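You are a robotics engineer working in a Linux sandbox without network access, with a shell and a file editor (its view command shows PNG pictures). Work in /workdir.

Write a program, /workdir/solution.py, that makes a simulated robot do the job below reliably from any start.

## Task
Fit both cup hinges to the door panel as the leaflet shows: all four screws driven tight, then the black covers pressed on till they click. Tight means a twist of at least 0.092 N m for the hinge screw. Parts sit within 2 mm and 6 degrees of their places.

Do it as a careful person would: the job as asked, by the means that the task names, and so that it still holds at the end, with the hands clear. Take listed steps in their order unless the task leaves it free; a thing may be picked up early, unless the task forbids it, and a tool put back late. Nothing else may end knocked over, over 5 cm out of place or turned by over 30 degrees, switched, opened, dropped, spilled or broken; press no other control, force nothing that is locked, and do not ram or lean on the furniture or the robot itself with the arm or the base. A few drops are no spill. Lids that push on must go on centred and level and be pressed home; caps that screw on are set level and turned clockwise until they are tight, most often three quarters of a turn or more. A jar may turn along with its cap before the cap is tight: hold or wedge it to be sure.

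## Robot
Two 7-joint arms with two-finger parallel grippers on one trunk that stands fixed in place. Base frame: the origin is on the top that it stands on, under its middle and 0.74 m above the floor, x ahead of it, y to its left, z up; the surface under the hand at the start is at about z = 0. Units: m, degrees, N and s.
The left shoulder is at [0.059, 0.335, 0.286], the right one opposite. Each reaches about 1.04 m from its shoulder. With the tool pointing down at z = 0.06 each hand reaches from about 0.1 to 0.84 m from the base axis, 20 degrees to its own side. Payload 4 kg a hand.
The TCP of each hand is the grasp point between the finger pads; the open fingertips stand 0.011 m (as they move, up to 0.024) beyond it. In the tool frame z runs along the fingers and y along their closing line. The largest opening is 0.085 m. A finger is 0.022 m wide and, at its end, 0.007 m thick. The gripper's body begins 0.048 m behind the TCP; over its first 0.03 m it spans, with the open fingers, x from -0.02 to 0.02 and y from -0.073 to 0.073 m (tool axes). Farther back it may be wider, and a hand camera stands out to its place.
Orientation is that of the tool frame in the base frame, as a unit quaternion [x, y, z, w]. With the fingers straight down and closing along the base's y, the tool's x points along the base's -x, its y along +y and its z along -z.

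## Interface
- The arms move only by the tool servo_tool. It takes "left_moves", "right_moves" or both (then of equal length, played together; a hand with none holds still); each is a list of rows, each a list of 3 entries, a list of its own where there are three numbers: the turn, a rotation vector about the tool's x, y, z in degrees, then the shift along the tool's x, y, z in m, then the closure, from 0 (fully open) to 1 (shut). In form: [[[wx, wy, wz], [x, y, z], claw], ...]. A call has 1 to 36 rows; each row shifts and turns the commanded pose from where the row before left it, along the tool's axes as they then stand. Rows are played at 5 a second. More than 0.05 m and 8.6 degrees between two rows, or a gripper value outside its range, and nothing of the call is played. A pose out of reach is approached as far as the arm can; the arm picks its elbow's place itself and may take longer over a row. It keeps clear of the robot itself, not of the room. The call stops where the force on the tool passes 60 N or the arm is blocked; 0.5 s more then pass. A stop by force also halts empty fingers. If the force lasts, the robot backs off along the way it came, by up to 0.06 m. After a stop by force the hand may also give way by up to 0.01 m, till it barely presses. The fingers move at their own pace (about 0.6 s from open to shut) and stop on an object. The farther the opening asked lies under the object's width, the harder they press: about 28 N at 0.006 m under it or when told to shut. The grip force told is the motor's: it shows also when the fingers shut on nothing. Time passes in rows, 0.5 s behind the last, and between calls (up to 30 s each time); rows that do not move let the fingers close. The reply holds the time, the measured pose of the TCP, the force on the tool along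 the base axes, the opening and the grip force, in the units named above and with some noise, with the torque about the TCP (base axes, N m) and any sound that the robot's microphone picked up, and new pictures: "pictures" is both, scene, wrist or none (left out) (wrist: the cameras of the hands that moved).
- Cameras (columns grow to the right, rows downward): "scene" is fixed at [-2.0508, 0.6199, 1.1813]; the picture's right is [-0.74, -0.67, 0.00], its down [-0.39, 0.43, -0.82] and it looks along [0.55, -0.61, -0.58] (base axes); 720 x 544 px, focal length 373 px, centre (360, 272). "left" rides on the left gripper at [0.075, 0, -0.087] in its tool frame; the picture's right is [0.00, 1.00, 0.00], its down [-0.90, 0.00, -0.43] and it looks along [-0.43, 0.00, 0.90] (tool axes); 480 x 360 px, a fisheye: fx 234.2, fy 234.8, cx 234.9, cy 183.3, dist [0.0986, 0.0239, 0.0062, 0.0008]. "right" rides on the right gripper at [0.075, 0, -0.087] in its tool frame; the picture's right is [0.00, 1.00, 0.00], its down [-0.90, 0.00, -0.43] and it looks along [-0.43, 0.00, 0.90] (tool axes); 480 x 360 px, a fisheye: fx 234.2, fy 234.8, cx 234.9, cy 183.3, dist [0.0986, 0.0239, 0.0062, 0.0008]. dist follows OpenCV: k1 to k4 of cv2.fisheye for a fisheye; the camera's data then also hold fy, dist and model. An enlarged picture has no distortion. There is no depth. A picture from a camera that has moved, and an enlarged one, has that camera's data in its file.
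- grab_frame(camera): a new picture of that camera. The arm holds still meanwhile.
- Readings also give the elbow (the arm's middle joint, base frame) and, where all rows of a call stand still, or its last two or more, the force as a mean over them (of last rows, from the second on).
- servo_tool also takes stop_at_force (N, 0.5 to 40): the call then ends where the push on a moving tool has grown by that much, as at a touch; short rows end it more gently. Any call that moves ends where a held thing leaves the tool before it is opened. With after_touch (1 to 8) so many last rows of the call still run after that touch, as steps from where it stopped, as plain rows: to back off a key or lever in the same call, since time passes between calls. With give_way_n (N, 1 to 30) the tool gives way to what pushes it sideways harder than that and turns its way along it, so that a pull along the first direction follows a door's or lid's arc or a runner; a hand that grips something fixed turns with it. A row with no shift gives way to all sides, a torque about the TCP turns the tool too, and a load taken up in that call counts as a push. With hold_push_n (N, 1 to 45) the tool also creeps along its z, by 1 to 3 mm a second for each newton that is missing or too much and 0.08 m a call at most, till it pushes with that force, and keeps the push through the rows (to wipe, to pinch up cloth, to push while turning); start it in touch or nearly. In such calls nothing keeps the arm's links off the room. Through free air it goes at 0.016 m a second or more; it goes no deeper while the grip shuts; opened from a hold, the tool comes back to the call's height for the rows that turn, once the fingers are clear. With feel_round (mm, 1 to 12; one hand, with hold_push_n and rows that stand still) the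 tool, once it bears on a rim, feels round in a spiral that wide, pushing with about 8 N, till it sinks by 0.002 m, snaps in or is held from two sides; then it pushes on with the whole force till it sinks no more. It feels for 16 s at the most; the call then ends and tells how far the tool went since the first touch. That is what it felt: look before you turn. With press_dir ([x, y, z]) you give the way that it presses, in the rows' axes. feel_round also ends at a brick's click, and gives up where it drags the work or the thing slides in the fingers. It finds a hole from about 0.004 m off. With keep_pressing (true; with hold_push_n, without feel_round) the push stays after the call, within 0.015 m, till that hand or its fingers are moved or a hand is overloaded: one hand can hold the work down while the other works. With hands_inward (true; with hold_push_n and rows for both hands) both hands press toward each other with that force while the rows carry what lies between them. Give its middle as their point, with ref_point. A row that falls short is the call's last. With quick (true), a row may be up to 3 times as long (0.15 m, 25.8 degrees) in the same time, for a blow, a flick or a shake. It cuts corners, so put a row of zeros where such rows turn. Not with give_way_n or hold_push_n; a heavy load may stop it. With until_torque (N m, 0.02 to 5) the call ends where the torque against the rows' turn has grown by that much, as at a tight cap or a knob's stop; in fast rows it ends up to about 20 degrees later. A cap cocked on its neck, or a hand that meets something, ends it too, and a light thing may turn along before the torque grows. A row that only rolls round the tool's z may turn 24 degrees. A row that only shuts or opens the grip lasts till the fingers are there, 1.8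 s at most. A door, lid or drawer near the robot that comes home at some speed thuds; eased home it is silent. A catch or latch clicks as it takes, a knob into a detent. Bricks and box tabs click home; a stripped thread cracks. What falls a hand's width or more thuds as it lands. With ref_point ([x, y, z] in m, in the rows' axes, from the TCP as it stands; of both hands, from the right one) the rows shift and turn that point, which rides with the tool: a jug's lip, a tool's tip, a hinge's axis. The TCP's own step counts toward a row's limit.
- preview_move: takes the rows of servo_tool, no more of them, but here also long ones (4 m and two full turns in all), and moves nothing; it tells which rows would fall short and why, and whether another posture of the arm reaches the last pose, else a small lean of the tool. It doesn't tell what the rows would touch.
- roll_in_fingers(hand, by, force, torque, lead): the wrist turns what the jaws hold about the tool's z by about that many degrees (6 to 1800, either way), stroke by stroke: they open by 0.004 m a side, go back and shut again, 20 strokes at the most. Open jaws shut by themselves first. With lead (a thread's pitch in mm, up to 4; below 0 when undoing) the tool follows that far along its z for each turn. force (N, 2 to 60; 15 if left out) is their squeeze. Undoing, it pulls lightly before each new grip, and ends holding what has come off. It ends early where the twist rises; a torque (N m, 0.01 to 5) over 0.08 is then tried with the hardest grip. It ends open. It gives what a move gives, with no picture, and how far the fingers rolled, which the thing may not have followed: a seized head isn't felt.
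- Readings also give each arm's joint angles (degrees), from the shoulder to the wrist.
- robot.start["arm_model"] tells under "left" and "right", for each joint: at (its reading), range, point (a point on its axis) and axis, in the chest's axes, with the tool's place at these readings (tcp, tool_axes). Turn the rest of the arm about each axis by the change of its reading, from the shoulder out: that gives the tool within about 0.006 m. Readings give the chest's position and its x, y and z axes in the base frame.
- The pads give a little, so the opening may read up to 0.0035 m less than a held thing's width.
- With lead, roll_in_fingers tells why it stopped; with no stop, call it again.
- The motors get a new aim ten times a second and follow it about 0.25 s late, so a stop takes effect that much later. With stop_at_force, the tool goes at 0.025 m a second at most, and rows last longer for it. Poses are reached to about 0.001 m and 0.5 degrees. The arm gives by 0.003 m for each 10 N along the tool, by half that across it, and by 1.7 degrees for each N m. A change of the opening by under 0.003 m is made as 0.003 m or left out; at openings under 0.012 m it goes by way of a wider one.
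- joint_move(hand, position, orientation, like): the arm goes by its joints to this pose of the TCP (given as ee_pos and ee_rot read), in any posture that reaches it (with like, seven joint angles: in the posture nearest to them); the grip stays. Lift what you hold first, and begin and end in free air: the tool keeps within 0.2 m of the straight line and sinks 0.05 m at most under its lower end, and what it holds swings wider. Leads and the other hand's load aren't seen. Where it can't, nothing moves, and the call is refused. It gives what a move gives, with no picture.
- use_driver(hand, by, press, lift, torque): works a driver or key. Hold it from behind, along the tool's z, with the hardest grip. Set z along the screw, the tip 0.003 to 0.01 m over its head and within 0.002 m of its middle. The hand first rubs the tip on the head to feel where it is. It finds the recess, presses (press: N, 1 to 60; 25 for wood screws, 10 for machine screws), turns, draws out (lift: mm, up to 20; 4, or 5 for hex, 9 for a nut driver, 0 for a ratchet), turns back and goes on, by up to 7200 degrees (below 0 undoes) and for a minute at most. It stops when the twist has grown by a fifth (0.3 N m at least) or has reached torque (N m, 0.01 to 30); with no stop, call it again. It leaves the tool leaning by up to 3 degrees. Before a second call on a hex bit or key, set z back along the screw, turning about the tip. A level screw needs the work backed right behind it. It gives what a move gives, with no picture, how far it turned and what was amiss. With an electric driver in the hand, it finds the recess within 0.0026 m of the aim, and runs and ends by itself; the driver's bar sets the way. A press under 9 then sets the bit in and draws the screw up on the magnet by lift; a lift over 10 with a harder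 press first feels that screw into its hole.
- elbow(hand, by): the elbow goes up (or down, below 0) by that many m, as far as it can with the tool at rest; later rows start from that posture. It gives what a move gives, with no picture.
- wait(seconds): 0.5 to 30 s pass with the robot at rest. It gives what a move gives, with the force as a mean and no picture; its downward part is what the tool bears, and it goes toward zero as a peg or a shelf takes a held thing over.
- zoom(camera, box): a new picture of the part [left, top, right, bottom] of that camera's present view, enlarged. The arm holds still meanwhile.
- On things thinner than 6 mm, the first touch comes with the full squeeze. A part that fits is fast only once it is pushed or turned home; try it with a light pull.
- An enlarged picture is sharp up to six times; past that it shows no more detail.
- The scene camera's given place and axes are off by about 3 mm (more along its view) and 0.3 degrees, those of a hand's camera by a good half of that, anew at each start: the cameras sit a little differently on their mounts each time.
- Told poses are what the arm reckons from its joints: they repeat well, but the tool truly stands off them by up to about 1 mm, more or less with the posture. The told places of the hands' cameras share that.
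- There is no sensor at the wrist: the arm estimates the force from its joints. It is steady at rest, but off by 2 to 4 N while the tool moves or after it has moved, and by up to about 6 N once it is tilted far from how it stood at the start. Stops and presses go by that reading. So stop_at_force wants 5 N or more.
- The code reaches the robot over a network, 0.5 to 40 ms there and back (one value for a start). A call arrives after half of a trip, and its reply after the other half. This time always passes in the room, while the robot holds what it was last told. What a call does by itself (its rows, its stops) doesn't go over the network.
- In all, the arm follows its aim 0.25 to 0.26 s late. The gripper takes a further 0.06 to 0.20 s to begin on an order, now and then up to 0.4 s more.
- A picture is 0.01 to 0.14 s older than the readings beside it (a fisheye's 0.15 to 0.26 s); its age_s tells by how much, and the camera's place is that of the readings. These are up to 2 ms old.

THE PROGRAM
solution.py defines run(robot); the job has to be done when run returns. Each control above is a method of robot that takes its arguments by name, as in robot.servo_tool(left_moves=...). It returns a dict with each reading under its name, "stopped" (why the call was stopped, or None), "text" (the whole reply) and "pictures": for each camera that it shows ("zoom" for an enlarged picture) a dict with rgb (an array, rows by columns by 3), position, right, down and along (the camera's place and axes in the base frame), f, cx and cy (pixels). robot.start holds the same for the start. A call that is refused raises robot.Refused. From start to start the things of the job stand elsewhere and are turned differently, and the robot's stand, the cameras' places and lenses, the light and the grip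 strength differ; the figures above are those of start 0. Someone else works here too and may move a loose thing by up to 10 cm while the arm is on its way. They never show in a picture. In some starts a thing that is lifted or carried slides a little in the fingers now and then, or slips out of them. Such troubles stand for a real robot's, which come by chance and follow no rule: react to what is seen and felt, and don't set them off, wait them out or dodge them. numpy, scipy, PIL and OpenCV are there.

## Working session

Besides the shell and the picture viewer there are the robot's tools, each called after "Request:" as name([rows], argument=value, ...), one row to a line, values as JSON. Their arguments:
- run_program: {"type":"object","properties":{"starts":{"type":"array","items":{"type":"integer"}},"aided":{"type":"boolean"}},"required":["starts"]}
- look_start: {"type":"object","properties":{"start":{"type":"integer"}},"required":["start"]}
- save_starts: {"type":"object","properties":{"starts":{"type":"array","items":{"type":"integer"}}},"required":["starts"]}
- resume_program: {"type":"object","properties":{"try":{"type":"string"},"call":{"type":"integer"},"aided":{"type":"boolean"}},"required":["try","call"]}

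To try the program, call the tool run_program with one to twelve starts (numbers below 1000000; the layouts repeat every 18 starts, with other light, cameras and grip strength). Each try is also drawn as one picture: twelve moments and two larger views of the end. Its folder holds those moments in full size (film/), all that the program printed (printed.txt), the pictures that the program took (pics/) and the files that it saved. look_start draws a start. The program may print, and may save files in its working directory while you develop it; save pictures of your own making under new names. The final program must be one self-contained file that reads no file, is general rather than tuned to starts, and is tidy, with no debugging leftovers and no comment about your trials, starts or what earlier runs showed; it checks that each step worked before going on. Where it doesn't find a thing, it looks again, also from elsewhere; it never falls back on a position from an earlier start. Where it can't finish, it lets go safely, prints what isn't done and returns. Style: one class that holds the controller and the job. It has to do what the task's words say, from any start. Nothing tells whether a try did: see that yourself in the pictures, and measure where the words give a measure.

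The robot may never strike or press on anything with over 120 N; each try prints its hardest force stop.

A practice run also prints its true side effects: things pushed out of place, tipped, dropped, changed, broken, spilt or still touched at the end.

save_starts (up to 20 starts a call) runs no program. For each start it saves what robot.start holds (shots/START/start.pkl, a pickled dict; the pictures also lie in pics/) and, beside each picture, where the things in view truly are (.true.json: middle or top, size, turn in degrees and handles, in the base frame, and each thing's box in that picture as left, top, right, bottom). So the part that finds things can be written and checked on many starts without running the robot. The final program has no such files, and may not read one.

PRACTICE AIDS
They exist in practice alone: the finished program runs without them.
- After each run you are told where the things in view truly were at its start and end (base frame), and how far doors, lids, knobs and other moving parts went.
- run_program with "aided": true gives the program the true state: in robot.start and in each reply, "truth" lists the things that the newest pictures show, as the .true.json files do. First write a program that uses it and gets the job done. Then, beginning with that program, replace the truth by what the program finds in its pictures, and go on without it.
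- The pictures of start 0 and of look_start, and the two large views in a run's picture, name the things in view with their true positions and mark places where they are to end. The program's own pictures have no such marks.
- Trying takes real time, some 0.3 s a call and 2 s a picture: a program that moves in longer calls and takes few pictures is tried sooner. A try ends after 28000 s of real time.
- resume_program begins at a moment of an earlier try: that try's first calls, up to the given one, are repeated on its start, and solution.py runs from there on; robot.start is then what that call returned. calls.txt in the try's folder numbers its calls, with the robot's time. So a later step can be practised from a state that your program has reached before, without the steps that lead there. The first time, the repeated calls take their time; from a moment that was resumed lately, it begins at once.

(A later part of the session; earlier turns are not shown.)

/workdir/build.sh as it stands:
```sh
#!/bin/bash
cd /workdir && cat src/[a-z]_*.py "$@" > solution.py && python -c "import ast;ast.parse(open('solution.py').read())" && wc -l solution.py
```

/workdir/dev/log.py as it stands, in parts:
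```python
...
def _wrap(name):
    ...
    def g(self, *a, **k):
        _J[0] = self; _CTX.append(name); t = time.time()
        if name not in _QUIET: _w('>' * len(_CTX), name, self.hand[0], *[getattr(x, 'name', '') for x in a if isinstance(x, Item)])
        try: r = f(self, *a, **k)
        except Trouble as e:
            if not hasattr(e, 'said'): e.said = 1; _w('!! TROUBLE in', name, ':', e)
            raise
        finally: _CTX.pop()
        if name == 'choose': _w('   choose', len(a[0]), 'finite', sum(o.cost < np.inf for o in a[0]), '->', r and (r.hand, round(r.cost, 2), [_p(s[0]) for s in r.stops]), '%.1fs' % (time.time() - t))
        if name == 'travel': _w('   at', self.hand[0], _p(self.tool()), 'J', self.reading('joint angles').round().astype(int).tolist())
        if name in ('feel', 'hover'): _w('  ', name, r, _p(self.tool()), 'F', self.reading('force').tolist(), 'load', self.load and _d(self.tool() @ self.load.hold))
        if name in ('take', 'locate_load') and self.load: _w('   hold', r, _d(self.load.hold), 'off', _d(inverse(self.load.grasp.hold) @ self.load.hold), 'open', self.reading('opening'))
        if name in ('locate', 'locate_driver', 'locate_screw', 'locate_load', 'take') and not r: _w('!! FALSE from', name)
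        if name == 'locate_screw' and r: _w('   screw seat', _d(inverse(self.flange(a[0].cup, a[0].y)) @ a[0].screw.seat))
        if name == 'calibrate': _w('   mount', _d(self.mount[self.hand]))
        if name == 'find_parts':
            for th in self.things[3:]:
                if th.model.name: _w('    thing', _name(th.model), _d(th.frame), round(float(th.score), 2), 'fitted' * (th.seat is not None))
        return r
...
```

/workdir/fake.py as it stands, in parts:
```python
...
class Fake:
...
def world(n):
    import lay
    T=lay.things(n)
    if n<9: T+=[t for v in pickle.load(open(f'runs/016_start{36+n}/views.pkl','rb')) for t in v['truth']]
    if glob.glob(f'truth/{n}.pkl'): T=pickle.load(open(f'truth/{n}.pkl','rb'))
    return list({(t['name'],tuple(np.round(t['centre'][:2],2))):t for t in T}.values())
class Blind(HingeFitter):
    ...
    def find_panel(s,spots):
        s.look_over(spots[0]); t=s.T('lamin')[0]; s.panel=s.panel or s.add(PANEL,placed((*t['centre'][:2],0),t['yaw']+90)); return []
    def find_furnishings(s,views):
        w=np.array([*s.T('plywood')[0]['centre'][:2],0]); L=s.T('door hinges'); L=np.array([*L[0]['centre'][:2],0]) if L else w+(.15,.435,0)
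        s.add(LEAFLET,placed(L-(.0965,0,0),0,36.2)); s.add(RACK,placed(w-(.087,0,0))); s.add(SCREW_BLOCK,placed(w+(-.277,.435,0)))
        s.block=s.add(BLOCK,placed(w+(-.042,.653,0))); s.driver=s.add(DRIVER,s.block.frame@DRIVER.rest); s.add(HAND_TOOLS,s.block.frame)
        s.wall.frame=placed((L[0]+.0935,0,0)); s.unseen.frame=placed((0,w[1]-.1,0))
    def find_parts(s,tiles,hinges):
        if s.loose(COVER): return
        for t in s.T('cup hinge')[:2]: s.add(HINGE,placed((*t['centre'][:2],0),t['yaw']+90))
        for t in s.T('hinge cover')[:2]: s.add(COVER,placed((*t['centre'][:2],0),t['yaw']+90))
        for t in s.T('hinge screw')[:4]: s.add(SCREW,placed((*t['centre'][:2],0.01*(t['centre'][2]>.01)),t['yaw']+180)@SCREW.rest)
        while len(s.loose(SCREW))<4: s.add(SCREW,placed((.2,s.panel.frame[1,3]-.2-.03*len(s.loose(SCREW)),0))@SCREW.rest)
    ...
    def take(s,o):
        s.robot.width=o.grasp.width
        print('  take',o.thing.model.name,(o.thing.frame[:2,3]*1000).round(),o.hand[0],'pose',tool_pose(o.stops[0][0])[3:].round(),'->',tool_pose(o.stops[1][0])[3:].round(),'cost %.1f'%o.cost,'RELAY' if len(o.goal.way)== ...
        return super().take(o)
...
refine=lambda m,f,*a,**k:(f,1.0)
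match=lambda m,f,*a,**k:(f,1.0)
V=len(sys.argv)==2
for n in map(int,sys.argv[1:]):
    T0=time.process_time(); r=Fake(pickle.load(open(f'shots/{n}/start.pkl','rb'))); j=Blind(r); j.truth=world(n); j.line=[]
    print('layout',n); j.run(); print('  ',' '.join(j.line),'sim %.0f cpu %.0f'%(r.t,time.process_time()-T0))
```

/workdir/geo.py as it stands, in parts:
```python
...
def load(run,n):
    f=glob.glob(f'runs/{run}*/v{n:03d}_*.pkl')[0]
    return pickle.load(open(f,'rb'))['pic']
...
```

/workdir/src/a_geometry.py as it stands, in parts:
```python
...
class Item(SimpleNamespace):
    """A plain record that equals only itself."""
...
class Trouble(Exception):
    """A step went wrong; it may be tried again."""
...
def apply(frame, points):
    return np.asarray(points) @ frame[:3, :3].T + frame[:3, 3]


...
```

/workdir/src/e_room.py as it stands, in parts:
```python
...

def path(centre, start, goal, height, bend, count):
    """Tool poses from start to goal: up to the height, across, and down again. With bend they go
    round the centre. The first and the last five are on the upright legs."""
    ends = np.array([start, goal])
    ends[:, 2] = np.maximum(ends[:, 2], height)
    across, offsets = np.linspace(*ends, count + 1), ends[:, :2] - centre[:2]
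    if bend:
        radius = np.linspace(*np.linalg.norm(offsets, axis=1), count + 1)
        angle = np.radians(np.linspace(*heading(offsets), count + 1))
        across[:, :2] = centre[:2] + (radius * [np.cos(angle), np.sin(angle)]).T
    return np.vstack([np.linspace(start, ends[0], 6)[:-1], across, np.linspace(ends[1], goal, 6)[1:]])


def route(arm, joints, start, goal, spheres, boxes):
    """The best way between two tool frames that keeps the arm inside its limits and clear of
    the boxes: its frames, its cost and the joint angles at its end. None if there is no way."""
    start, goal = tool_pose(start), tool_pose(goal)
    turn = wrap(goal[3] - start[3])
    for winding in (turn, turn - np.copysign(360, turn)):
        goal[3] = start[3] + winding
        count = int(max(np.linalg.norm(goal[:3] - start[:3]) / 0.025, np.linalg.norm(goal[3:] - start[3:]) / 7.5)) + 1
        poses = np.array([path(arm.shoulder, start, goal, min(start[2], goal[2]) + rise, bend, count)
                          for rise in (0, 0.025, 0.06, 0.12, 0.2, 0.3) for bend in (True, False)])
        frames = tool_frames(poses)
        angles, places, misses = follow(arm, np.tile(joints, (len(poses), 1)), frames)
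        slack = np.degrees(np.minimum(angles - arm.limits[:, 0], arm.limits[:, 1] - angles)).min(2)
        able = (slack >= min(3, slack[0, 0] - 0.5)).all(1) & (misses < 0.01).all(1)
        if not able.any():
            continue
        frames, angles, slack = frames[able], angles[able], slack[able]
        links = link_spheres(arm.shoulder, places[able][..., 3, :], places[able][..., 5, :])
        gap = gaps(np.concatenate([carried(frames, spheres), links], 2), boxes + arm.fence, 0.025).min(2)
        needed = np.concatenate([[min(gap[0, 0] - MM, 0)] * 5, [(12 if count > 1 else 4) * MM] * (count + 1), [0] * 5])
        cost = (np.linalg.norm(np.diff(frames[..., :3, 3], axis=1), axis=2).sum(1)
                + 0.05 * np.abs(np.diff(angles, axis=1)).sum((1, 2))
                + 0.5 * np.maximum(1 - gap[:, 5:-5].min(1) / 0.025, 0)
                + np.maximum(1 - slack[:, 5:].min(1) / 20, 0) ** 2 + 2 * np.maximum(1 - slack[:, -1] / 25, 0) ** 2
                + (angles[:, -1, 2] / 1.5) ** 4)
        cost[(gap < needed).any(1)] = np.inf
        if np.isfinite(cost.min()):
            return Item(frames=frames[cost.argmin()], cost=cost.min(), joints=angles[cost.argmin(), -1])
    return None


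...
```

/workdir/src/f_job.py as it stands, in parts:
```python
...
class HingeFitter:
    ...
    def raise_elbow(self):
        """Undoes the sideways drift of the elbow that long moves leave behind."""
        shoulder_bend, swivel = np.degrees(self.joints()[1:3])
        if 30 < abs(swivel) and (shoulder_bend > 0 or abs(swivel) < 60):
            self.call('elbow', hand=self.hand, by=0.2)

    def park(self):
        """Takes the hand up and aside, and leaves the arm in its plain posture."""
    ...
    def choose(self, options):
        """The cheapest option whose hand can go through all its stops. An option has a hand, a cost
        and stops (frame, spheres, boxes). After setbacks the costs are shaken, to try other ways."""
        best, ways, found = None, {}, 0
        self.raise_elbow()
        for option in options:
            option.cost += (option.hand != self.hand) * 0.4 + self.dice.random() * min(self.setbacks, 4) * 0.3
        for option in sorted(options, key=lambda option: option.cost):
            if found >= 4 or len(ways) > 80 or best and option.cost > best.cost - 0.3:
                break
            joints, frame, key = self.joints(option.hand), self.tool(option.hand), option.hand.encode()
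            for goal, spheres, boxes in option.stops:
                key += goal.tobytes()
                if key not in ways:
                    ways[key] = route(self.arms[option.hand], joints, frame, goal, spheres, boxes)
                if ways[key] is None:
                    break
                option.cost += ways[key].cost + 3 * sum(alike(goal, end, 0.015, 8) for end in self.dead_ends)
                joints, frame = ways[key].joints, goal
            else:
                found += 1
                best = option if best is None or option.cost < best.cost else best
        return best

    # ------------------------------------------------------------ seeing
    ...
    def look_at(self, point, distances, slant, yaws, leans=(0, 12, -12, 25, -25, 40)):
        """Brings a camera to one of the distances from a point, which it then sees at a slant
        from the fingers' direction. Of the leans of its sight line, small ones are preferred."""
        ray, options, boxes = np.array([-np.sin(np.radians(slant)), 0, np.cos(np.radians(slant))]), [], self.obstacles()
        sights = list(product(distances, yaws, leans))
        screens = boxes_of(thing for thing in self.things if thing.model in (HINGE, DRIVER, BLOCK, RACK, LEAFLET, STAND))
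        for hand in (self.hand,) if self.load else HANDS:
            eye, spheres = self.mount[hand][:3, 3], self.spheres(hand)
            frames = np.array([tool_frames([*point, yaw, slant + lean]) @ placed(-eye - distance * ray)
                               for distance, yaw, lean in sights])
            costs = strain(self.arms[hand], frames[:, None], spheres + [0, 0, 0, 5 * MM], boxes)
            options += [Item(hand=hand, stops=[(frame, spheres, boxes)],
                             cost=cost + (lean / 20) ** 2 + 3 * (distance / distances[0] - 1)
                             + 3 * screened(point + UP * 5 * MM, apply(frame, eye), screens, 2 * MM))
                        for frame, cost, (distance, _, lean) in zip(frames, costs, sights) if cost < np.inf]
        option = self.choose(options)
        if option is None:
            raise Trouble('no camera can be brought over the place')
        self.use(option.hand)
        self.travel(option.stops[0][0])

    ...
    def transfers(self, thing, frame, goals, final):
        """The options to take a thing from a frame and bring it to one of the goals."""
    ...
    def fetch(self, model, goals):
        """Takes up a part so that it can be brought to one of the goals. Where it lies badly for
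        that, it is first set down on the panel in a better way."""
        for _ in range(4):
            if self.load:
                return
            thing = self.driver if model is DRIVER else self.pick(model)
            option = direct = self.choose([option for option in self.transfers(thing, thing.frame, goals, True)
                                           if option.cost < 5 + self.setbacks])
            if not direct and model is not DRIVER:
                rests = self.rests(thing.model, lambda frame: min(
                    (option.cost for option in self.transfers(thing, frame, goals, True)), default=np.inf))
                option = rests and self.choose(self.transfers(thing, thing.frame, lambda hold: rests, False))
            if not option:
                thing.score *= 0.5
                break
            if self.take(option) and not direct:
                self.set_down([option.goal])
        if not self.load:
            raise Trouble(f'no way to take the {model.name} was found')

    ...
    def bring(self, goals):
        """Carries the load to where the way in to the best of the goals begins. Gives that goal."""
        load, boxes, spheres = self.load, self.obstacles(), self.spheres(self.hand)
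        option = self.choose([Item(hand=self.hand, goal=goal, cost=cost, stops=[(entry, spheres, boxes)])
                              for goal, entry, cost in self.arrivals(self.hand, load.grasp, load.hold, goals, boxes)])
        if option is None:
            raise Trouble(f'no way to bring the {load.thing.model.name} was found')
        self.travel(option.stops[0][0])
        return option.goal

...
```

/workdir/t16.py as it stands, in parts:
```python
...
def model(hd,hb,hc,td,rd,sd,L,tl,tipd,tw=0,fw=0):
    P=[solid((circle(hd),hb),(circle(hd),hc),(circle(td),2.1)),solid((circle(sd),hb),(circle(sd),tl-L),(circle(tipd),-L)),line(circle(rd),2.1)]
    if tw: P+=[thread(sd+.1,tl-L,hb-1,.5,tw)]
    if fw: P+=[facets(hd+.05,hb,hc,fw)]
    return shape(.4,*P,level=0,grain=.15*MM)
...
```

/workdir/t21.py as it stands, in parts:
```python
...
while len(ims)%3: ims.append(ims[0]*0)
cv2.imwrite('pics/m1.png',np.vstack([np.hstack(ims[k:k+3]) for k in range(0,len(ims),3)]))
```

```bash
cd /workdir && sed -i 's/^match=lambda m,f,\*a,\*\*k:(f,1.0)/match=lambda m,f,*a,**k:(f,1.0)\nbest_fit=lambda fits:(l:=list(fits))[len(l)\/\/2]/' fake.py && (timeout 550 python fake.py 0 1 2 3 4 5 6 7 8 > /tmp/f1.txt 2>&1 & timeout 550 python fake.py 9 10 11 12 13 14 15 16 17 > /tmp/f2.txt 2>&1; wait; cat /tmp/f1.txt /tmp/f2.txt | cut -c1-200)
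```

```text
layout 0
Trying to set the right screw of the right hinge: no way to bring the screw was found.
Trying to set the right screw of the right hinge: no way to bring the screw was found.
Trying to set the right screw of the right hinge: no way to bring the screw was found.
Trying to set the right screw of the right hinge: no way to bring the screw was found.
  take screw [106. -28.] l pose [166. -20.] -> [-150.  -20.] cost 5.8 RELAY 21s
Trying to set the right screw of the right hinge: no way to take the screw was found.
Trying to set the right screw of the right hinge: no way to bring the screw was found.
Trying to set the right screw of the right hinge: no way to bring the screw was found.
Trying to set the right screw of the right hinge: no way to bring the screw was found.
   joint_move right [89. -2.  2. 99.  0. 83. 15.] [ 0.07 -0.03  0.36]
  take screw [292.  20.] l pose [-120.   54.] -> [ 30. -25.] cost 6.2  30s
  take screw [78. 73.] r pose [73. 20.] -> [-30.  20.] cost 5.2 RELAY 37s
  take screw [90. 32.] r pose [54. 40.] -> [ 0. 40.] cost 8.2 RELAY 42s
   joint_move right [ 60. -25.  89.  93.  25.  88. -27.] [ 0.26 -0.63  0.35]
  take cover [  98. -130.] l pose [86.  0.] -> [0. 0.] cost 4.3  49s
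  take cover [ 490. -203.] r pose [-124.    0.] -> [0. 0.] cost 4.9  49s
   hl hl sr* sl* sr* sr sr sr* sr dl sim 782 cpu 50
layout 1
  take screw [ 292. -135.] r pose [-57.  54.] -> [119. -25.] cost 7.1  11s
Trying to set the right screw of the right hinge: no way to bring the screw was found.
Trying to set the right screw of the right hinge: no way to bring the screw was found.
Trying to set the right screw of the right hinge: no way to bring the screw was found.
Trying to set the right screw of the right hinge: no way to bring the screw was found.
   LIMIT right [  31.   16.   44.  106.  -45.  107. -215.]
   LIMIT right [  31.   16.   45.  107.  -44.  107. -215.]
   joint_move right [  31.   16.   45.  107.  -44.  107. -215.] [ 0.3  -0.15  0.36]
  take screw [ 292. -135.] r pose [-57.  54.] -> [ -1. -25.] cost 5.3  24s
   joint_move left [  64.  -35.   80.   92. -145.  -94.  141.] [0.27 0.63 0.35]
   hr hl sr* sr* sl sl sr dl cl* cl cl* cl sim 693 cpu 35
layout 2
Trying to set the left screw of the left hinge: no way to take the screw was found.
Trying to set the left screw of the left hinge: no way to take the screw was found.
   LIMIT right [ 76.  42.  33.  40. 175. -99. -81.]
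   LIMIT right [ 107.   -3.   32.  101.  198.  -85. -106.]
   joint_move right [ 107.   -3.   32.  101.  198.  -85. -106.] [ 0.23 -0.09  0.36]
  take cover [124.  87.] r pose [-30.   0.] -> [1. 0.] cost 5.8  54s
   hl hl sl sl sl* sl sl* sl* sl* sl* sl* sl* sl* sl* sr* sr dl cl sim 772 cpu 55
layout 3
  take screw [364. -24.] l pose [-120.   62.] -> [ 21. -17.] cost 5.0  20s
  take cover [82. 77.] r pose [13.  0.] -> [-9.  0.] cost 6.5  26s
  take cover [ 201. -223.] l pose [146.   0.] -> [171.   0.] cost 6.0  27s
   hl hr sl* sr sr* sr* sr sr dl sim 651 cpu 28
layout 4
  take screw [214. -79.] r pose [25. 62.] -> [  2. -17.] cost 5.0  12s
  take cover [ 342. -128.] l pose [109.   0.] -> [-178.    0.] cost 4.8  15s
   hl hl sl sr sr dl cl sim 497 cpu 16
layout 5
  take screw [150. 499.] l pose [176. -35.] -> [-60. -35.] cost 5.6 RELAY 7s
  take screw [159. 455.] l pose [-101.  -35.] -> [120. -35.] cost 4.8 RELAY 15s
  take screw [349. 571.] l pose [90. 54.] -> [  0. -25.] cost 4.6  18s
  take screw [301. 570.] l pose [120.  62.] -> [  0. -17.] cost 5.4  20s
  take driver [430. 783.] l pose [-180.    0.] -> [-60.   0.] cost 7.2  21s
  take cover [253. 287.] l pose [175. -35.] -> [150. -35.] cost 12.5 RELAY 24s
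  take cover [349. 655.] l pose [150.   0.] -> [0. 0.] cost 6.0  24s
  take cover [228. 362.] l pose [180. -35.] -> [120. -35.] cost 11.4 RELAY 26s
  take cover [349. 655.] l pose [30.  0.] -> [0. 0.] cost 6.5  26s
   joint_move left [ 61. -22.  95.  92.  22.  86. -23.] [0.27 0.63 0.35]
   hl hl sl* sl sl sim 672 cpu 27
layout 6
   joint_move left [  64.  -36.   79.   92. -145.  -94.  141.] [0.27 0.63 0.35]
  take cover [ 131. -156.] l pose [118.   0.] -> [4. 0.] cost 4.1  23s
  take cover [ 340. -204.] l pose [140.   0.] -> [4. 0.] cost 4.1  24s
   hr hr sl* sr sl* sl* sl sl sr dl sim 667 cpu 24
layout 7
   joint_move right [-118.  -36.  -62.   98.  -32.   99. -125.] [ 0.35 -0.35  0.36]
  take screw [ 233. -100.] r pose [89. 54.] -> [-29. -25.] cost 6.8  3s
  take screw [ -17. -104.] l pose [12. 20.] -> [60. 20.] cost 5.8 RELAY 13s
  take screw [192. -12.] r pose [30. 62.] -> [  1. -17.] cost 4.2  13s
Trying to press the cover on the right hinge: no way to take the cover was found.
  take cover [ 378. -167.] l pose [-13.   0.] -> [1. 0.] cost 4.3  22s
Trying to press the cover on the left hinge: no way to take the cover was found.
Trying to press the cover on the left hinge: no way to take the cover was found.
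Trying to press the cover on the left hinge: no way to take the cover was found.
Trying to press the cover on the left hinge: no way to take the cover was found.
Trying to press the cover on the left hinge: no way to take the cover was found.
Trying to press the cover on the left hinge: no way to take the cover was found.
Trying to press the cover on the left hinge: no way to take the cover was found.
Trying to press the cover on the left hinge: no way to take the cover was found.
Trying to press the cover on the left hinge: no way to take the cover was found.
Trying to press the cover on the left hinge: no way to take the cover was found.
Trying to press the cover on the left hinge: no way to take the cover was found.
Trying to press the cover on the left hinge: no way to take the cover was found.
Trying to press the cover on the left hinge: no way to take the cover was found.
Trying to press the cover on the left hinge: no way to take the cover was found.
Trying to press the cover on the left hinge: no way to take the cover was found.
Trying to press the cover on the left hinge: no way to take the cover was found.
Not done: press the cover on the left hinge.
   hl hl sl sl* sr* sr dl sim 563 cpu 61
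layout 8
   joint_move left [ 67. -12. 113.  93.  11.  83. -11.] [0.27 0.62 0.35]
   joint_move right [ 62. -29.  86.  92.  29.  90. -31.] [ 0.27 -0.63  0.35]
Trying to set the left screw of the right hinge: no way to take the screw was found.
  take cover [ 99. -64.] l pose [163.   0.] -> [180.   0.] cost 4.2 RELAY 27s
  take cover [337. -91.] l pose [8. 0.] -> [-1.  0.] cost 4.9  28s
   hl hl sl* sr* sl* sl sr sr sr* sr dl cl sim 658 cpu 29
layout 9
   joint_move right [ 71. -10. 118.  93.   9.  82.  -9.] [ 0.27 -0.62  0.35]
   LIMIT left [  62.   16.   13.   78.  177.  -86. -110.]
   LIMIT left [  64.   -3.   11.   99.  180.  -83. -113.]
   joint_move left [  64.   -3.   11.   99.  180.  -83. -113.] [0.24 0.09 0.36]
   joint_move right [ 61. -20.  95.  93.  20.  85. -23.] [ 0.27 -0.62  0.35]
  take cover [118. -60.] l pose [98.  0.] -> [0. 0.] cost 4.3  27s
   hl hl sl* sl* sl sl* sl sl* sr sr* sr dl cl sim 632 cpu 28
layout 10
Trying to set the right screw of the right hinge: no way to take the screw was found.
  take screw [382. -22.] r pose [120.  54.] -> [-24. -25.] cost 4.5  19s
  take screw [373.  57.] l pose [-120.   54.] -> [ 36. -25.] cost 5.1  21s
Trying to set the left screw of the left hinge: no way to take the screw was found.
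Trying to set the left screw of the left hinge: no way to take the screw was found.
Trying to set the left screw of the left hinge: no way to take the screw was found.
Trying to set the left screw of the left hinge: no way to take the screw was found.
Trying to set the left screw of the left hinge: no way to take the screw was found.
Trying to set the left screw of the left hinge: no way to take the screw was found.
Trying to set the left screw of the left hinge: no way to take the screw was found.
Trying to set the left screw of the left hinge: no way to take the screw was found.
Trying to set the left screw of the left hinge: no way to take the screw was found.
Trying to set the left screw of the left hinge: no way to take the screw was found.
Trying to set the left screw of the left hinge: no way to take the screw was found.
Trying to set the left screw of the left hinge: no way to take the screw was found.
Trying to set the left screw of the left hinge: no way to take the screw was found.
Trying to set the left screw of the left hinge: no way to take the screw was found.
Trying to set the left screw of the left hinge: no way to take the screw was found.
Trying to set the left screw of the left hinge: no way to take the screw was found.
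Not done: set the left screw of the left hinge.
Not done: tighten the right screw of the right hinge.
Not done: tighten the left screw of the right hinge.
Not done: tighten the right screw of the left hinge.
Not done: tighten the left screw of the left hinge.
Not done: press the cover on the right hinge.
Not done: press the cover on the left hinge.
   hl hr sr* sl* sl sim 373 cpu 68
layout 11
  take screw [ 187. -208.] r pose [-15.  54.] -> [ 67. -25.] cost 16.0  4s
   joint_move right [ -97.   25. -134.  114.    6.   62. -151.] [ 0.31 -0.17  0.36]
  take screw [333.  59.] r pose [150.  54.] -> [-23. -25.] cost 4.3  18s
   joint_move left [  64.  -34.   81.   92. -147.  -93.  143.] [0.27 0.63 0.35]
  take cover [119. -74.] l pose [67.  0.] -> [7. 0.] cost 4.7  22s
   hl hl sl* sl* sl sl dl cl sim 572 cpu 23
layout 12
  take screw [ 162. -117.] r pose [93. 54.] -> [ -1. -25.] cost 5.4  15s
Trying to set the left screw of the right hinge: no way to bring the screw was found.
Trying to set the left screw of the right hinge: no way to bring the screw was found.
Trying to set the left screw of the right hinge: no way to bring the screw was found.
Trying to set the left screw of the right hinge: no way to bring the screw was found.
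Trying to set the left screw of the left hinge: no way to take the screw was found.
  take cover [ 409. -159.] l pose [58.  0.] -> [-1.  0.] cost 4.0  63s
   hr hr sr sr* sl* sr sr* sr sr* sr* sr* sr* sr* sr* sr dl cl sim 809 cpu 63
layout 13
  take cover [121.  40.] r pose [-19.   0.] -> [-4.  0.] cost 5.2  24s
  take cover [ 241. -167.] l pose [109.   0.] -> [176.   0.] cost 5.9  25s
   hl hl sl* sr* sr* sr sr sr sr dl sim 598 cpu 25
layout 14
  take screw [143.  47.] l pose [-26.  54.] -> [  3. -25.] cost 4.1  5s
  take screw [210. 147.] r pose [-102.    0.] -> [-150.    0.] cost 4.3 RELAY 11s
   hl hr sl sl sr dl cl cl sim 537 cpu 15
layout 15
  take screw [326.  20.] r pose [150.  62.] -> [-26. -17.] cost 5.6  15s
Trying to set the left screw of the right hinge: no way to bring the screw was found.
Trying to set the left screw of the right hinge: no way to bring the screw was found.
Trying to set the left screw of the right hinge: no way to bring the screw was found.
Trying to set the left screw of the right hinge: no way to bring the screw was found.
   joint_move right [  98.   18.   -3.  108.   44.  102. -141.] [ 0.23 -0.09  0.36]
  take screw [326.  20.] r pose [150.  54.] -> [  4. -25.] cost 4.8  22s
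  take cover [73. 68.] r pose [-107.    0.] -> [-90.   0.] cost 5.3 RELAY 26s
Trying to press the cover on the right hinge: no way to bring the cover was found.
Trying to press the cover on the right hinge: no way to bring the cover was found.
Trying to press the cover on the right hinge: no way to bring the cover was found.
Trying to press the cover on the right hinge: no way to bring the cover was found.
   joint_move right [ 91.  -2.   3.  99.   0.  83. -15.] [ 0.07 -0.03  0.36]
  take cover [73. 68.] r pose [-107.    0.] -> [120.   0.] cost 5.0 RELAY 35s
Trying to press the cover on the right hinge: no way to bring the cover was found.
Trying to press the cover on the right hinge: no way to bring the cover was found.
Trying to press the cover on the right hinge: no way to bring the cover was found.
Trying to press the cover on the right hinge: no way to bring the cover was found.
   joint_move right [ 91.  -2.   3.  99.   0.  83. -15.] [ 0.07 -0.03  0.36]
  take cover [73. 68.] r pose [-107.    0.] -> [-150.    0.] cost 4.9 RELAY 44s
Trying to press the cover on the right hinge: no way to bring the cover was found.
Trying to press the cover on the right hinge: no way to bring the cover was found.
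Trying to press the cover on the right hinge: no way to bring the cover was found.
Trying to press the cover on the right hinge: no way to bring the cover was found.
   joint_move right [ 91.  -2.   3.  99.   0.  83. -15.] [ 0.07 -0.03  0.36]
  take cover [73. 68.] r pose [-107.    0.] -> [-150.    0.] cost 5.0 RELAY 53s
Trying to press the cover on the right hinge: no way to bring the cover was found.
Trying to press the cover on the right hinge: no way to bring the cover was found.
Trying to press the cover on the right hinge: no way to bring the cover was found.
Trying to press the cover on the right hinge: no way to bring the cover was found.
   joint_move right [ 91.  -2.   3.  99.   0.  83. -15.] [ 0.07 -0.03  0.36]
Not done: press the cover on the right hinge.
Not done: press the cover on the left hinge.
   hl hl sr* sl* sl sl* sr sr dl sim 716 cpu 59
layout 16
  take screw [143. 229.] l pose [-86.  62.] -> [  2. -17.] cost 4.5  4s
Trying to set the right screw of the right hinge: no way to bring the screw was found.
Trying to set the right screw of the right hinge: no way to bring the screw was found.
Trying to set the right screw of the right hinge: no way to bring the screw was found.
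Trying to set the right screw of the right hinge: no way to bring the screw was found.
   LIMIT left [ 62.  21. -18. 104.  11. 118. 183.]
   LIMIT left [ 61.  39. -16.  74.  21. 130. 191.]
   joint_move left [ 61.  39. -16.  74.  21. 130. 191.] [0.23 0.09 0.36]
   joint_move left [  -8.    9.   57.   92.  172.  -83. -169.] [0.27 0.63 0.35]
  take screw [143. 229.] l pose [-86.  62.] -> [  2. -17.] cost 4.4  22s
Trying to set the left screw of the right hinge: no way to bring the screw was found.
Trying to set the left screw of the right hinge: no way to bring the screw was found.
Trying to set the left screw of the right hinge: no way to bring the screw was found.
Trying to set the left screw of the right hinge: no way to bring the screw was found.
   LIMIT left [ 62.  21. -17. 104.  11. 118. 184.]
   LIMIT left [ 61.  38. -15.  74.  21. 130. 191.]
   joint_move left [ 61.  38. -15.  74.  21. 130. 191.] [0.23 0.09 0.36]
  take screw [143. 229.] r pose [-86.  62.] -> [  2. -17.] cost 4.4  33s
Trying to set the right screw of the left hinge: no way to bring the screw was found.
Trying to set the right screw of the left hinge: no way to bring the screw was found.
Trying to set the right screw of the left hinge: no way to bring the screw was found.
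Trying to set the right screw of the left hinge: no way to bring the screw was found.
   LIMIT right [  30.   36.   21.   78.  129. -118.  -40.]
   LIMIT right [  27.   25.   23.   98.  140. -115.  -28.]
   joint_move right [  27.   25.   23.   98.  140. -115.  -28.] [ 0.26 -0.11  0.36]
  take cover [ 70. 100.] r pose [-93.   0.] -> [-90.   0.] cost 6.2 RELAY 44s
Trying to press the cover on the left hinge: no way to bring the cover was found.
Trying to press the cover on the left hinge: no way to bring the cover was found.
Trying to press the cover on the left hinge: no way to bring the cover was found.
Trying to press the cover on the left hinge: no way to bring the cover was found.
   joint_move right [90. -2.  2. 99.  0. 83. -2.] [ 0.07 -0.03  0.36]
  take cover [ 70. 100.] r pose [-93.   0.] -> [-150.    0.] cost 5.9 RELAY 53s
Trying to press the cover on the left hinge: no way to bring the cover was found.
Trying to press the cover on the left hinge: no way to bring the cover was found.
Trying to press the cover on the left hinge: no way to bring the cover was found.
Trying to press the cover on the left hinge: no way to bring the cover was found.
   joint_move right [90. -2.  2. 99.  0. 83. -2.] [ 0.07 -0.03  0.36]
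  take cover [ 70. 100.] r pose [-93.   0.] -> [-150.    0.] cost 5.8 RELAY 61s
Trying to press the cover on the left hinge: no way to bring the cover was found.
Trying to press the cover on the left hinge: no way to bring the cover was found.
Trying to press the cover on the left hinge: no way to bring the cover was found.
Trying to press the cover on the left hinge: no way to bring the cover was found.
   joint_move right [90. -2.  2. 99.  0. 83. -2.] [ 0.07 -0.04  0.36]
  take cover [ 70. 100.] r pose [-93.   0.] -> [-150.    0.] cost 5.8 RELAY 70s
Trying to press the cover on the left hinge: no way to bring the cover was found.
Trying to press the cover on the left hinge: no way to bring the cover was found.
Trying to press the cover on the left hinge: no way to bring the cover was found.
Trying to press the cover on the left hinge: no way to bring the cover was found.
   joint_move right [90. -2.  2. 99.  0. 83. -2.] [ 0.07 -0.03  0.36]
Not done: press the cover on the left hinge.
   hl hl sr* sl* sl sr sr* sr sr dl cl sim 859 cpu 77
layout 17
  take screw [176. -99.] l pose [-35.  54.] -> [  0. -25.] cost 5.8  15s
   joint_move right [ 60. -19.  97.  93.  19.  85. -19.] [ 0.26 -0.63  0.35]
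   hl hl sr* sl sr* sl sr dl cl cl sim 620 cpu 21
```

```bash
cd /workdir && timeout 550 python fake.py 16 2>&1 | cut -c1-200 | head -60; timeout 550 python fake.py 12 2>&1 | cut -c1-200 | grep -v look
```

```text
layout 16
   look l [ 0.36  0.21  0.31 90.    8.  ]
   look l [ 0.41  0.37  0.31 90.    8.  ]
   look l [ 0.42  0.24  0.31 90.    8.  ]
   look l [0.18 0.18 0.31 0.   8.  ]
   elbow [ -1. -13. -32. 115. -11.  83. 152.] [ 39. -11.  -2. 116.  -6.  82. 140.]
   look l [ 0.12 -0.08  0.31 90.    8.  ]
   look l [ 0.42 -0.08  0.31 90.    8.  ]
   look l [ 0.39 -0.2   0.29 90.   20.  ]
  take hinge [ 166. -131.] l pose [24.  0.] -> [92.  0.] cost 1.4  2s
  take hinge [ 445. -140.] l pose [-5.  0.] -> [2. 0.] cost 1.4  3s
   elbow [ 37.  55. -31.  62.  27.  70. 119.] [ 51.  51.   3.  63.  -2.  67. 136.]
   elbow [-12.   9.  52.  92.  -7.  83.  10.] [-50.   7.   7.  91.  -1.  82.   2.]
   elbow [ 43.  52. -47.  99.  43.  34.  13.] [ 72.  41.   2. 101. -29.  30.  74.]
  take screw [143. 229.] l pose [-86.  62.] -> [  2. -17.] cost 4.5  4s
   elbow [  4.  14.  77.  93. -14.  84.  18.] [-49.   7.   8.  91.  -1.  82.   2.]
   elbow [ 51.  66. -35. 113.  30.  81. 152.] [ 66.  59. -12. 113.  18.  73. 171.]
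Trying to set the right screw of the right hinge: no way to bring the screw was found.
Trying to set the right screw of the right hinge: no way to bring the screw was found.
Trying to set the right screw of the right hinge: no way to bring the screw was found.
Trying to set the right screw of the right hinge: no way to bring the screw was found.
   LIMIT left [ 62.  21. -18. 104.  11. 118. 183.]
   LIMIT left [ 61.  39. -16.  74.  21. 130. 191.]
   joint_move left [ 61.  39. -16.  74.  21. 130. 191.] [0.23 0.09 0.36]
   elbow [ 42.  50. -51. 103.  45.  49.  37.] [ 74.  37.   2. 104. -10.  38.  85.]
  take screw [136. 127.] r pose [-112.   -0.] -> [-30.  -0.] cost 1.7 RELAY 13s
   elbow [ 94.  39.  45. 124. -19.  35. -98.] [  64.   33.    2.  123.   23.   36. -142.]
  take screw [ 289. -137.] l pose [-133.   -0.] -> [-120.   -0.] cost 2.9 RELAY 17s
   elbow [-13.   8.  50.  92.  -6.  82.   9.] [-49.   7.   8.  91.  -1.  82.   2.]
   elbow [  43.   51.  -37.   89.   36.   53. -139.] [  65.   45.    2.   90.   -2.   46. -109.]
  take screw [ 323. -238.] l pose [93. 62.] -> [  2. -17.] cost 3.8  19s
   elbow [ 81.  45.  41.  99. 155. -35. -35.] [ 74.  42.  28.  99. 171. -33. -49.]
   elbow [   8.   20.   87.   92.  160.  -87. -154.] [  -8.    9.   57.   92.  172.  -83. -169.]
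   joint_move left [  -8.    9.   57.   92.  172.  -83. -169.] [0.27 0.63 0.35]
   elbow [ 48.  48. -37. 100.  30.  30.  23.] [ 72.  41.   2. 101. -29.  30.  74.]
  take screw [143. 229.] l pose [-86.  62.] -> [  2. -17.] cost 4.4  21s
   elbow [  4.  14.  76.  93. -13.  84.  18.] [-50.   7.   7.  91.  -1.  82.   2.]
   elbow [ 48.  68. -39. 113.  32.  83. 149.] [ 67.  59. -12. 113.  17.  72. 172.]
Trying to set the left screw of the right hinge: no way to bring the screw was found.
Trying to set the left screw of the right hinge: no way to bring the screw was found.
Trying to set the left screw of the right hinge: no way to bring the screw was found.
Trying to set the left screw of the right hinge: no way to bring the screw was found.
   LIMIT left [ 62.  21. -17. 104.  11. 118. 184.]
   LIMIT left [ 61.  38. -15.  74.  21. 130. 191.]
   joint_move left [ 61.  38. -15.  74.  21. 130. 191.] [0.23 0.09 0.36]
   elbow [ 34.  40. -31. 108.  26.  24.  11.] [ 56.  36.   2. 109. -27.  24.  59.]
  take screw [310. 156.] r pose [-30.  62.] -> [-28. -17.] cost 1.2  27s
   elbow [ 17.  75. -38.  68. -20.  71. 123.] [ 35.  68.   2.  69. -54.  86. 142.]
  take screw [308. -26.] r pose [-120.   -0.] -> [-30.  -0.] cost 0.9 RELAY 31s
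   elbow [ 85.  40.  51. 116. -44.  46.  53.] [ 52.  31.   2. 115.  -2.  34.  11.]
  take screw [143. 229.] r pose [-86.  62.] -> [  2. -17.] cost 4.4  32s
   elbow [ 38.  72. -42. 133.  10. -62.  49.] [ 70.  59.   1. 134.  23. -74.   5.]
Trying to set the right screw of the left hinge: no way to bring the screw was found.
Trying to set the right screw of the left hinge: no way to bring the screw was found.
Trying to set the right screw of the left hinge: no way to bring the screw was found.
Trying to set the right screw of the left hinge: no way to bring the screw was found.
   LIMIT right [  30.   36.   21.   78.  129. -118.  -40.]
   LIMIT right [  27.   25.   23.   98.  140. -115.  -28.]
   joint_move right [  27.   25.   23.   98.  140. -115.  -28.] [ 0.26 -0.11  0.36]
   elbow [  4.  14.  77.  93. -14.  84.  18.] [-49.   7.   8.  91.  -1.  82.   2.]
layout 12
   elbow [ -6. -14. -36. 115. -12.  84. 153.] [ 38. -11.  -3. 116.  -6.  82. 140.]
  take hinge [ 478. -229.] r pose [-90.   0.] -> [179.   0.] cost 3.0  2s
   elbow [-27.   7.  33.  92.  -4.  82.   6.] [-49.   7.   7.  91.  -1.  82.   2.]
   elbow [-14.  38. -44. 104.  33.  52.  45.] [ 16.  30.   2. 105.  -2.  45.  77.]
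  take hinge [ 316. -223.] r pose [167. -20.] -> [ -1. -20.] cost 2.1  3s
  take screw [ 287. -134.] r pose [-24.  54.] -> [-31. -25.] cost 2.8  4s
   elbow [-10.  62. -33.  99.  -5.  67. 141.] [ 12.  56.   2. 100. -29.  75. 167.]
  take screw [ 91. 112.] r pose [41.  0.] -> [-60.   0.] cost 1.3 RELAY 9s
   elbow [ -0.  11.  68.  93. -10.  83.  14.] [-49.   7.   8.  91.  -1.  82.   2.]
   elbow [ 38.  52. -40.  92.  28.  36.  35.] [ 62.  44.   2.  94. -27.  36.  80.]
  take screw [ 228. -237.] l pose [47.  0.] -> [60.  0.] cost 1.6 RELAY 12s
  take screw [ 162. -117.] r pose [93. 54.] -> [ -1. -25.] cost 5.4  13s
   elbow [-5. 10. 61. 92. -9. 83. 12.] [-50.   7.   7.  91.  -1.  82.   2.]
   elbow [ 53.  67. -44.  97.  35.  92. 155.] [ 67.  59. -20.  98.  22.  83. 172.]
Trying to set the left screw of the right hinge: no way to bring the screw was found.
Trying to set the left screw of the right hinge: no way to bring the screw was found.
Trying to set the left screw of the right hinge: no way to bring the screw was found.
Trying to set the left screw of the right hinge: no way to bring the screw was found.
   elbow [ 23.  40. -31. 102.  21.  48. 117.] [ 44.  36.   2. 103.  -7.  46. 142.]
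  take screw [329. -16.] r pose [120.  54.] -> [ -1. -25.] cost 3.2  18s
   elbow [ 35.  55. -46.  90.  56.  78.  19.] [62. 45.  2. 91. 23. 59. 44.]
  take screw [331.  64.] r pose [-120.   -0.] -> [120.  -0.] cost 1.1 RELAY 21s
   elbow [ 77.  38.  40. 112. -35.  43. -75.] [  51.   33.    3.  111.   -2.   36. -107.]
  take screw [339. 154.] r pose [-60.  54.] -> [ 29. -25.] cost 2.1  23s
   elbow [ 59.  48.  37.  92. 143. -69.  -8.] [ 38.  43.   2.  91. 167. -60. -29.]
  take screw [329. -16.] r pose [-60.   0.] -> [-60.   0.] cost 2.1 RELAY 29s
  take screw [331.  74.] r pose [-60.   0.] -> [-60.   0.] cost 1.4 RELAY 33s
  take screw [329. -16.] r pose [-60.   0.] -> [-60.   0.] cost 1.7 RELAY 38s
  take screw [331.  74.] r pose [-60.   0.] -> [-60.   0.] cost 1.5 RELAY 43s
Trying to set the left screw of the left hinge: no way to take the screw was found.
  take screw [329. -16.] r pose [-60.   0.] -> [-60.   0.] cost 2.0 RELAY 50s
  take screw [331.  74.] r pose [-60.   0.] -> [-60.   0.] cost 1.9 RELAY 55s
  take screw [329. -16.] r pose [120.  54.] -> [-31. -25.] cost 2.9  57s
   elbow [ 45.  62. -50.  75.  75.  72.  68.] [70. 51.  2. 77. 31. 47. 90.]
  take driver [430. 283.] l pose [-180.    0.] -> [29.  0.] cost 1.8  58s
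   elbow [-8.  9. 57. 92. -8. 83. 11.] [-50.   7.   7.  91.  -1.  82.   2.]
   elbow [ 19.  39. -54.  75.  31.  81.  81.] [ 48.  29.   3.  76.  -1.  75. 106.]
  take cover [ 213. -162.] l pose [-2.  0.] -> [-1.  0.] cost 3.9  60s
  take cover [ 409. -159.] l pose [58.  0.] -> [-1.  0.] cost 4.0  61s
    sim 809 cpu 61
```

```bash
cd /workdir && python - <<'EOF'
s=open('src/f_job.py').read()
s=s.replace('''        best, ways, found = None, {}, 0
        self.raise_elbow()
        for option in options:
            option.cost += (option.hand != self.hand) * 0.4 + self.dice.random() * min(self.setbacks, 4) * 0.3
        for option in sorted(options, key=lambda option: option.cost):
            if found >= 4 or len(ways) > 80 or best and option.cost > best.cost - 0.3:
                break
''','''        best, ways, found = None, {}, 0
        for option in options:
            option.total = option.cost + (option.hand != self.hand) * 0.4 + self.dice.random() * min(self.setbacks, 4) * 0.3
        for option in sorted(options, key=lambda option: option.total):
            if found >= 4 or len(ways) > 80 or best and option.total > best.total - 0.3:
                break
''')
s=s.replace('''                option.cost += ways[key].cost + 3''','''                option.total += ways[key].cost + 3''')
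s=s.replace('''                best = option if best is None or option.cost < best.cost else best
        return best
''','''                best = option if best is None or option.total < best.total else best
        return best

    def plan(self, options):
        """Chooses among options; if none can be reached, again from a better posture."""
        if not self.load:
            self.raise_elbow()
        option = self.choose(options)
        if options and not option:
            self.raise_elbow() if self.load else self.park()
            option = self.choose(options)
        return option
''')
s=s.replace("option = self.choose(options)\n        if option is None:\n            raise Trouble('no camera","option = self.plan(options)\n        if option is None:\n            raise Trouble('no camera")
s=s.replace('''direct = self.choose([option for option in self.transfers(thing, thing.frame, goals, True)
                                           if''','''direct = self.plan([option for option in self.transfers(thing, thing.frame, goals, True)
                                         if''')
s=s.replace("rests and self.choose(","rests and self.plan(")
s=s.replace('''option = self.choose([Item(hand=self.hand, goal=goal, cost=cost, stops=[(entry, spheres, boxes)])
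                              for''','''option = self.plan([Item(hand=self.hand, goal=goal, cost=cost, stops=[(entry, spheres, boxes)])
                            for''')
open('src/f_job.py','w').write(s)
s=open('src/e_room.py').read()
s=s.replace("+ (angles[:, -1, 2] / 1.5) ** 4)","+ (angles[:, -1, 2] / 1.5) ** 4 + 3 * np.clip(1 - angles[:, 5:, 5].min(1) / 0.4, 0, 1) ** 2)")
open('src/e_room.py','w').write(s)
s=open('dev/log.py').read()
s=s.replace("round(r.cost, 2)","round(r.total, 2)")
open('dev/log.py','w').write(s)
s=open('fake.py').read()
s=s.replace("V=len(sys.argv)==2","""V=len(sys.argv)==2
import builtins
_last=['',0]
def print(*a):
    t=' '.join(map(str,a))
    if t.startswith('Not done'): t='Not done'
    if t==_last[0]: _last[1]+=1; return
    if _last[1]: builtins.print('      x',_last[1]+1)
    _last[:]=t,0; builtins.print(t)""").replace("o.cost>4","o.total>6").replace("%o.cost","%o.total")
open('fake.py','w').write(s)
EOF
cat > fk.sh <<'EOF'
#!/bin/bash
cd /workdir; ./build.sh dev/log.py >/dev/null
timeout 570 python fake.py 0 1 2 3 4 5 6 7 8 > /tmp/f1.txt 2>&1 & timeout 570 python fake.py 9 10 11 12 13 14 15 16 17 > /tmp/f2.txt 2>&1; wait; cat /tmp/f1.txt /tmp/f2.txt | cut -c1-160
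EOF
chmod +x fk.sh; ./fk.sh; python -c "
import pickle,numpy as np
s=pickle.load(open('shots/0/start.pkl','rb')); print(s['arm_model']['left']['range'])"
```

```text
layout 0
Trying to set the right screw of the right hinge: no way to take the screw was found.
  take screw [90. 32.] r pose [54. 40.] -> [ 0. 40.] cost 7.8 RELAY 36s
   hl hl sr* sl* sl* sr sr sr* sr sr* sr dl cl cr sim 748 cpu 47
layout 1
   hr hl sr* sr sr* sl sr sl dl cl* cl cl* cl sim 643 cpu 32
layout 2
Trying to set the left screw of the left hinge: no way to take the screw was found.
      x 3
  take cover [124.  87.] r pose [-30.   0.] -> [1. 0.] cost 6.0  86s
   hl hl sl sl sl* sl sl* sl* sl* sl* sl* sl* sl* sl* sl* sl* sl* sl* sl* sr dl cl sim 1038 cpu 87
layout 3
  take cover [82. 77.] r pose [13.  0.] -> [-9.  0.] cost 6.5  28s
   hl hr sl* sr sr* sr sl sr dl cl sim 655 cpu 30
layout 4
   hl hl sl sr sr sr dl cl cl sim 505 cpu 17
layout 5
  take screw [309. 652.] l pose [-30.  54.] -> [-120.  -25.] cost 10.4  19s
   LIMIT left [ -61.    1.  -27.   96. -177.  -78.  154.]
   LIMIT left [ -63.   -4.  -25.  101. -180.  -79.  158.]
   joint_move left [ -63.   -4.  -25.  101. -180.  -79.  158.] [0.3  0.51 0.36]
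   hl hl sl* sl* sl sl* sl sl dl cl* cl cl* cl sim 652 cpu 30
layout 6
  take screw [342.  59.] l pose [-120.   54.] -> [ 34. -25.] cost 9.4  23s
   joint_move left [  68.   -5.    8.  107. -154.  -81.  -98.] [0.31 0.17 0.36]
   hr hr sl* sr sl* sr* sl sr dl cl cl sim 677 cpu 29
layout 7
   joint_move right [-118.  -36.  -62.   98.  -32.   99. -125.] [ 0.35 -0.35  0.36]
  take screw [ 233. -100.] r pose [89. 54.] -> [-29. -25.] cost 6.8  4s
  take screw [ -17. -104.] l pose [-168.  -20.] -> [  0. -20.] cost 6.6 RELAY 16s
Trying to press the cover on the right hinge: no way to take the cover was found.
Trying to press the cover on the left hinge: no way to take the cover was found.
      x 16
Not done
   hl hl sl sl* sr sr dl cl sim 574 cpu 86
layout 8
   joint_move left [ 67. -12. 113.  93.  11.  83. -11.] [0.27 0.62 0.35]
   joint_move right [ 62. -29.  86.  92.  29.  90. -31.] [ 0.27 -0.63  0.35]
  take screw [282.  28.] l pose [-120.   54.] -> [ 29. -25.] cost 6.5  27s
   hl hl sl* sr* sl* sl sr sr dl cl* cl cl sim 661 cpu 40
layout 9
   joint_move right [ 71. -10. 118.  93.   9.  82.  -9.] [ 0.27 -0.62  0.35]
  take screw [281.  -4.] l pose [30. 54.] -> [-120.  -25.] cost 8.2  20s
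   hl hl sl* sl* sl sl* sl* sr sr* sr dl cl cl sim 687 cpu 36
layout 10
Trying to set the right screw of the right hinge: no way to take the screw was found.
Trying to set the left screw of the left hinge: no way to take the screw was found.
      x 16
Not done
      x 7
   hl hr sr* sl* sl sr sl sim 373 cpu 76
layout 11
  take screw [ 187. -208.] r pose [-15.  54.] -> [ 67. -25.] cost 16.0  4s
   joint_move right [ -97.   25. -134.  114.    6.   62. -151.] [ 0.31 -0.17  0.36]
   hl hl sl* sl* sl sl sr dl cl cl sim 573 cpu 23
layout 12
   hr hr sr sr* sl* sr sr sr* sr dl cl cl sim 631 cpu 31
layout 13
  take screw [198. -36.] l pose [-69.  54.] -> [ 26. -25.] cost 6.5  6s
   hl hl sr* sr* sr sr sr dl cr cl sim 562 cpu 25
layout 14
   hl hr sl sl sl sr* sr dl cl cl sim 536 cpu 18
layout 15
   hl hl sr* sl* sl sl* sr sr sr dl cr* cr cr* cr sim 669 cpu 27
layout 16
  take screw [ 323. -238.] l pose [93. 54.] -> [  2. -25.] cost 10.0  17s
   LIMIT left [100.  11.  58.  94. 189. -62. -49.]
   LIMIT left [115. -19.  36. 114. 217. -80. -88.]
   joint_move left [115. -19.  36. 114. 217. -80. -88.] [0.29 0.14 0.36]
  take cover [ 70. 100.] r pose [-93.   0.] -> [-90.   0.] cost 6.2 RELAY 26s
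   hl hl sl sr* sl* sr sl dl cl cr sim 642 cpu 27
layout 17
   hl hl sr* sl sr* sl sl sr dl cl cl sim 617 cpu 24
[[-175.0, 175.0], [-126.0, 126.0], [-175.0, 175.0], [2.0, 145.0], [-175.0, 175.0], [-117.0, 117.0], [-175.0, 175.0]]
```

```bash
cd /workdir && python - <<'EOF'
s=open('src/e_room.py').read()
s=s.replace('''def path(centre, start, goal, height, bend, count):
    """Tool poses from start to goal: up to the height, across, and down again. With bend they go
    round the centre. The first and the last five are on the upright legs."""''','''def path(centre, start, goal, height, bend, haste, count):
    """Tool poses from start to goal: up to the height, across, and down again. With bend they go
    round the centre, with haste the tool hangs straight on the way. The first and the last five
    are on the upright legs."""''')
s=s.replace('''    if bend:
        radius''','''    part = np.linspace(0, 1, count + 1) ** (1 + haste)
    across[:, 4] = start[4] * part[::-1] + goal[4] * part
    if bend:
        radius''')
s=s.replace('''        poses = np.array([path(arm.shoulder, start, goal, min(start[2], goal[2]) + rise, bend, count)
                          for rise in (0, 0.025, 0.06, 0.12, 0.2, 0.3) for bend in (True, False)])''','''        poses = np.array([path(arm.shoulder, start, goal, min(start[2], goal[2]) + rise, bend, haste, count)
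                          for rise in (0, 0.025, 0.06, 0.12, 0.2, 0.3) for bend in (True, False)
                          for haste in ((0, 2) if max(abs(start[4]), abs(goal[4])) > 30 and count > 8 else (0,))])''')
open('src/e_room.py','w').write(s)
EOF
cat > lp.py <<'EOF'
# lp.py N.. : top view of the layouts as the fake knows them
import sys; args=sys.argv[1:]; sys.argv=sys.argv[:1]
exec(open('fake.py').read())
ims=[]
for n in map(int,args):
    r=Fake(pickle.load(open(f'shots/{n}/start.pkl','rb'))); j=Blind(r); j.truth=world(n); j.line=[]; j.look_over=lambda p:0
    j.find_panel([0]); j.find_furnishings([]); j.find_parts([],[]); y0=j.panel.frame[1,3]
    im=np.full((760,800,3),255,np.uint8); P=lambda p:(int(400-(p[1]-y0+.1)*1000),int(660-p[0]*1000))
    for t in j.things:
        for lo,hi in t.model.boxes:
            if (hi-lo).max()>1: continue
            c=apply(t.frame,np.array(list(product(*zip(lo,hi))))); cv2.polylines(im,[cv2.convexHull(np.array([P(p) for p in c]))],True,{'screw':(0,0,255),'cover':(0,0,0),'hinge':(255,0,0)}.get(t.model.name,(150,150,150)),1)
    cv2.putText(im,str(n),(10,30),0,1,(0,0,0),2); ims.append(im)
while len(ims)%2: ims.append(ims[0]*0)
cv2.imwrite('pics/m1.png',np.vstack([np.hstack(ims[k:k+2]) for k in range(0,len(ims),2)]))
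EOF
./build.sh dev/log.py; python lp.py 7 10; cat lay.py | head -30
```

```text
1693 solution.py
import json,pickle,numpy as np
from scipy.spatial.transform import Rotation as Rot
def things(s):
    seen={}
    for c in ['scene','left','right']:
        for t in json.load(open(f'shots/{s}/pics/000_{c}.true.json'))['things']:
            seen[(t['name'],tuple(t['centre']))]=t
    return list(seen.values())
if __name__=='__main__':
  for s in range(18):
    d=pickle.load(open(f'shots/{s}/start.pkl','rb'))
    yl=lambda h:np.degrees(np.arctan2(*(-Rot.from_quat(d[h+'_ee_rot']).as_matrix()[[1,0],0])))
    print(s,'L',np.round(d['left_ee_pos'],2),round(yl('left')),np.round(d['left_joint angles']).astype(int),'R',np.round(d['right_ee_pos'],2),round(yl('right')),np.round(d['right_joint angles']).astype(int),'ch',np.round(d['chest position'],3))
    o=''
    for k,n in [('P','laminated'),('H','cup hinge'),('S','hinge screw'),('C','hinge cover'),('D','tool block'),('L','door hinges'),('W','plywood')]:
        o+=' '+k+':'+' '.join('(%d,%d,%d)'%(t['centre'][0]*1000,t['centre'][1]*1000,t.get('yaw',0)) for t in things(s) if t['name'].startswith(n))
    print('   ',o)
```

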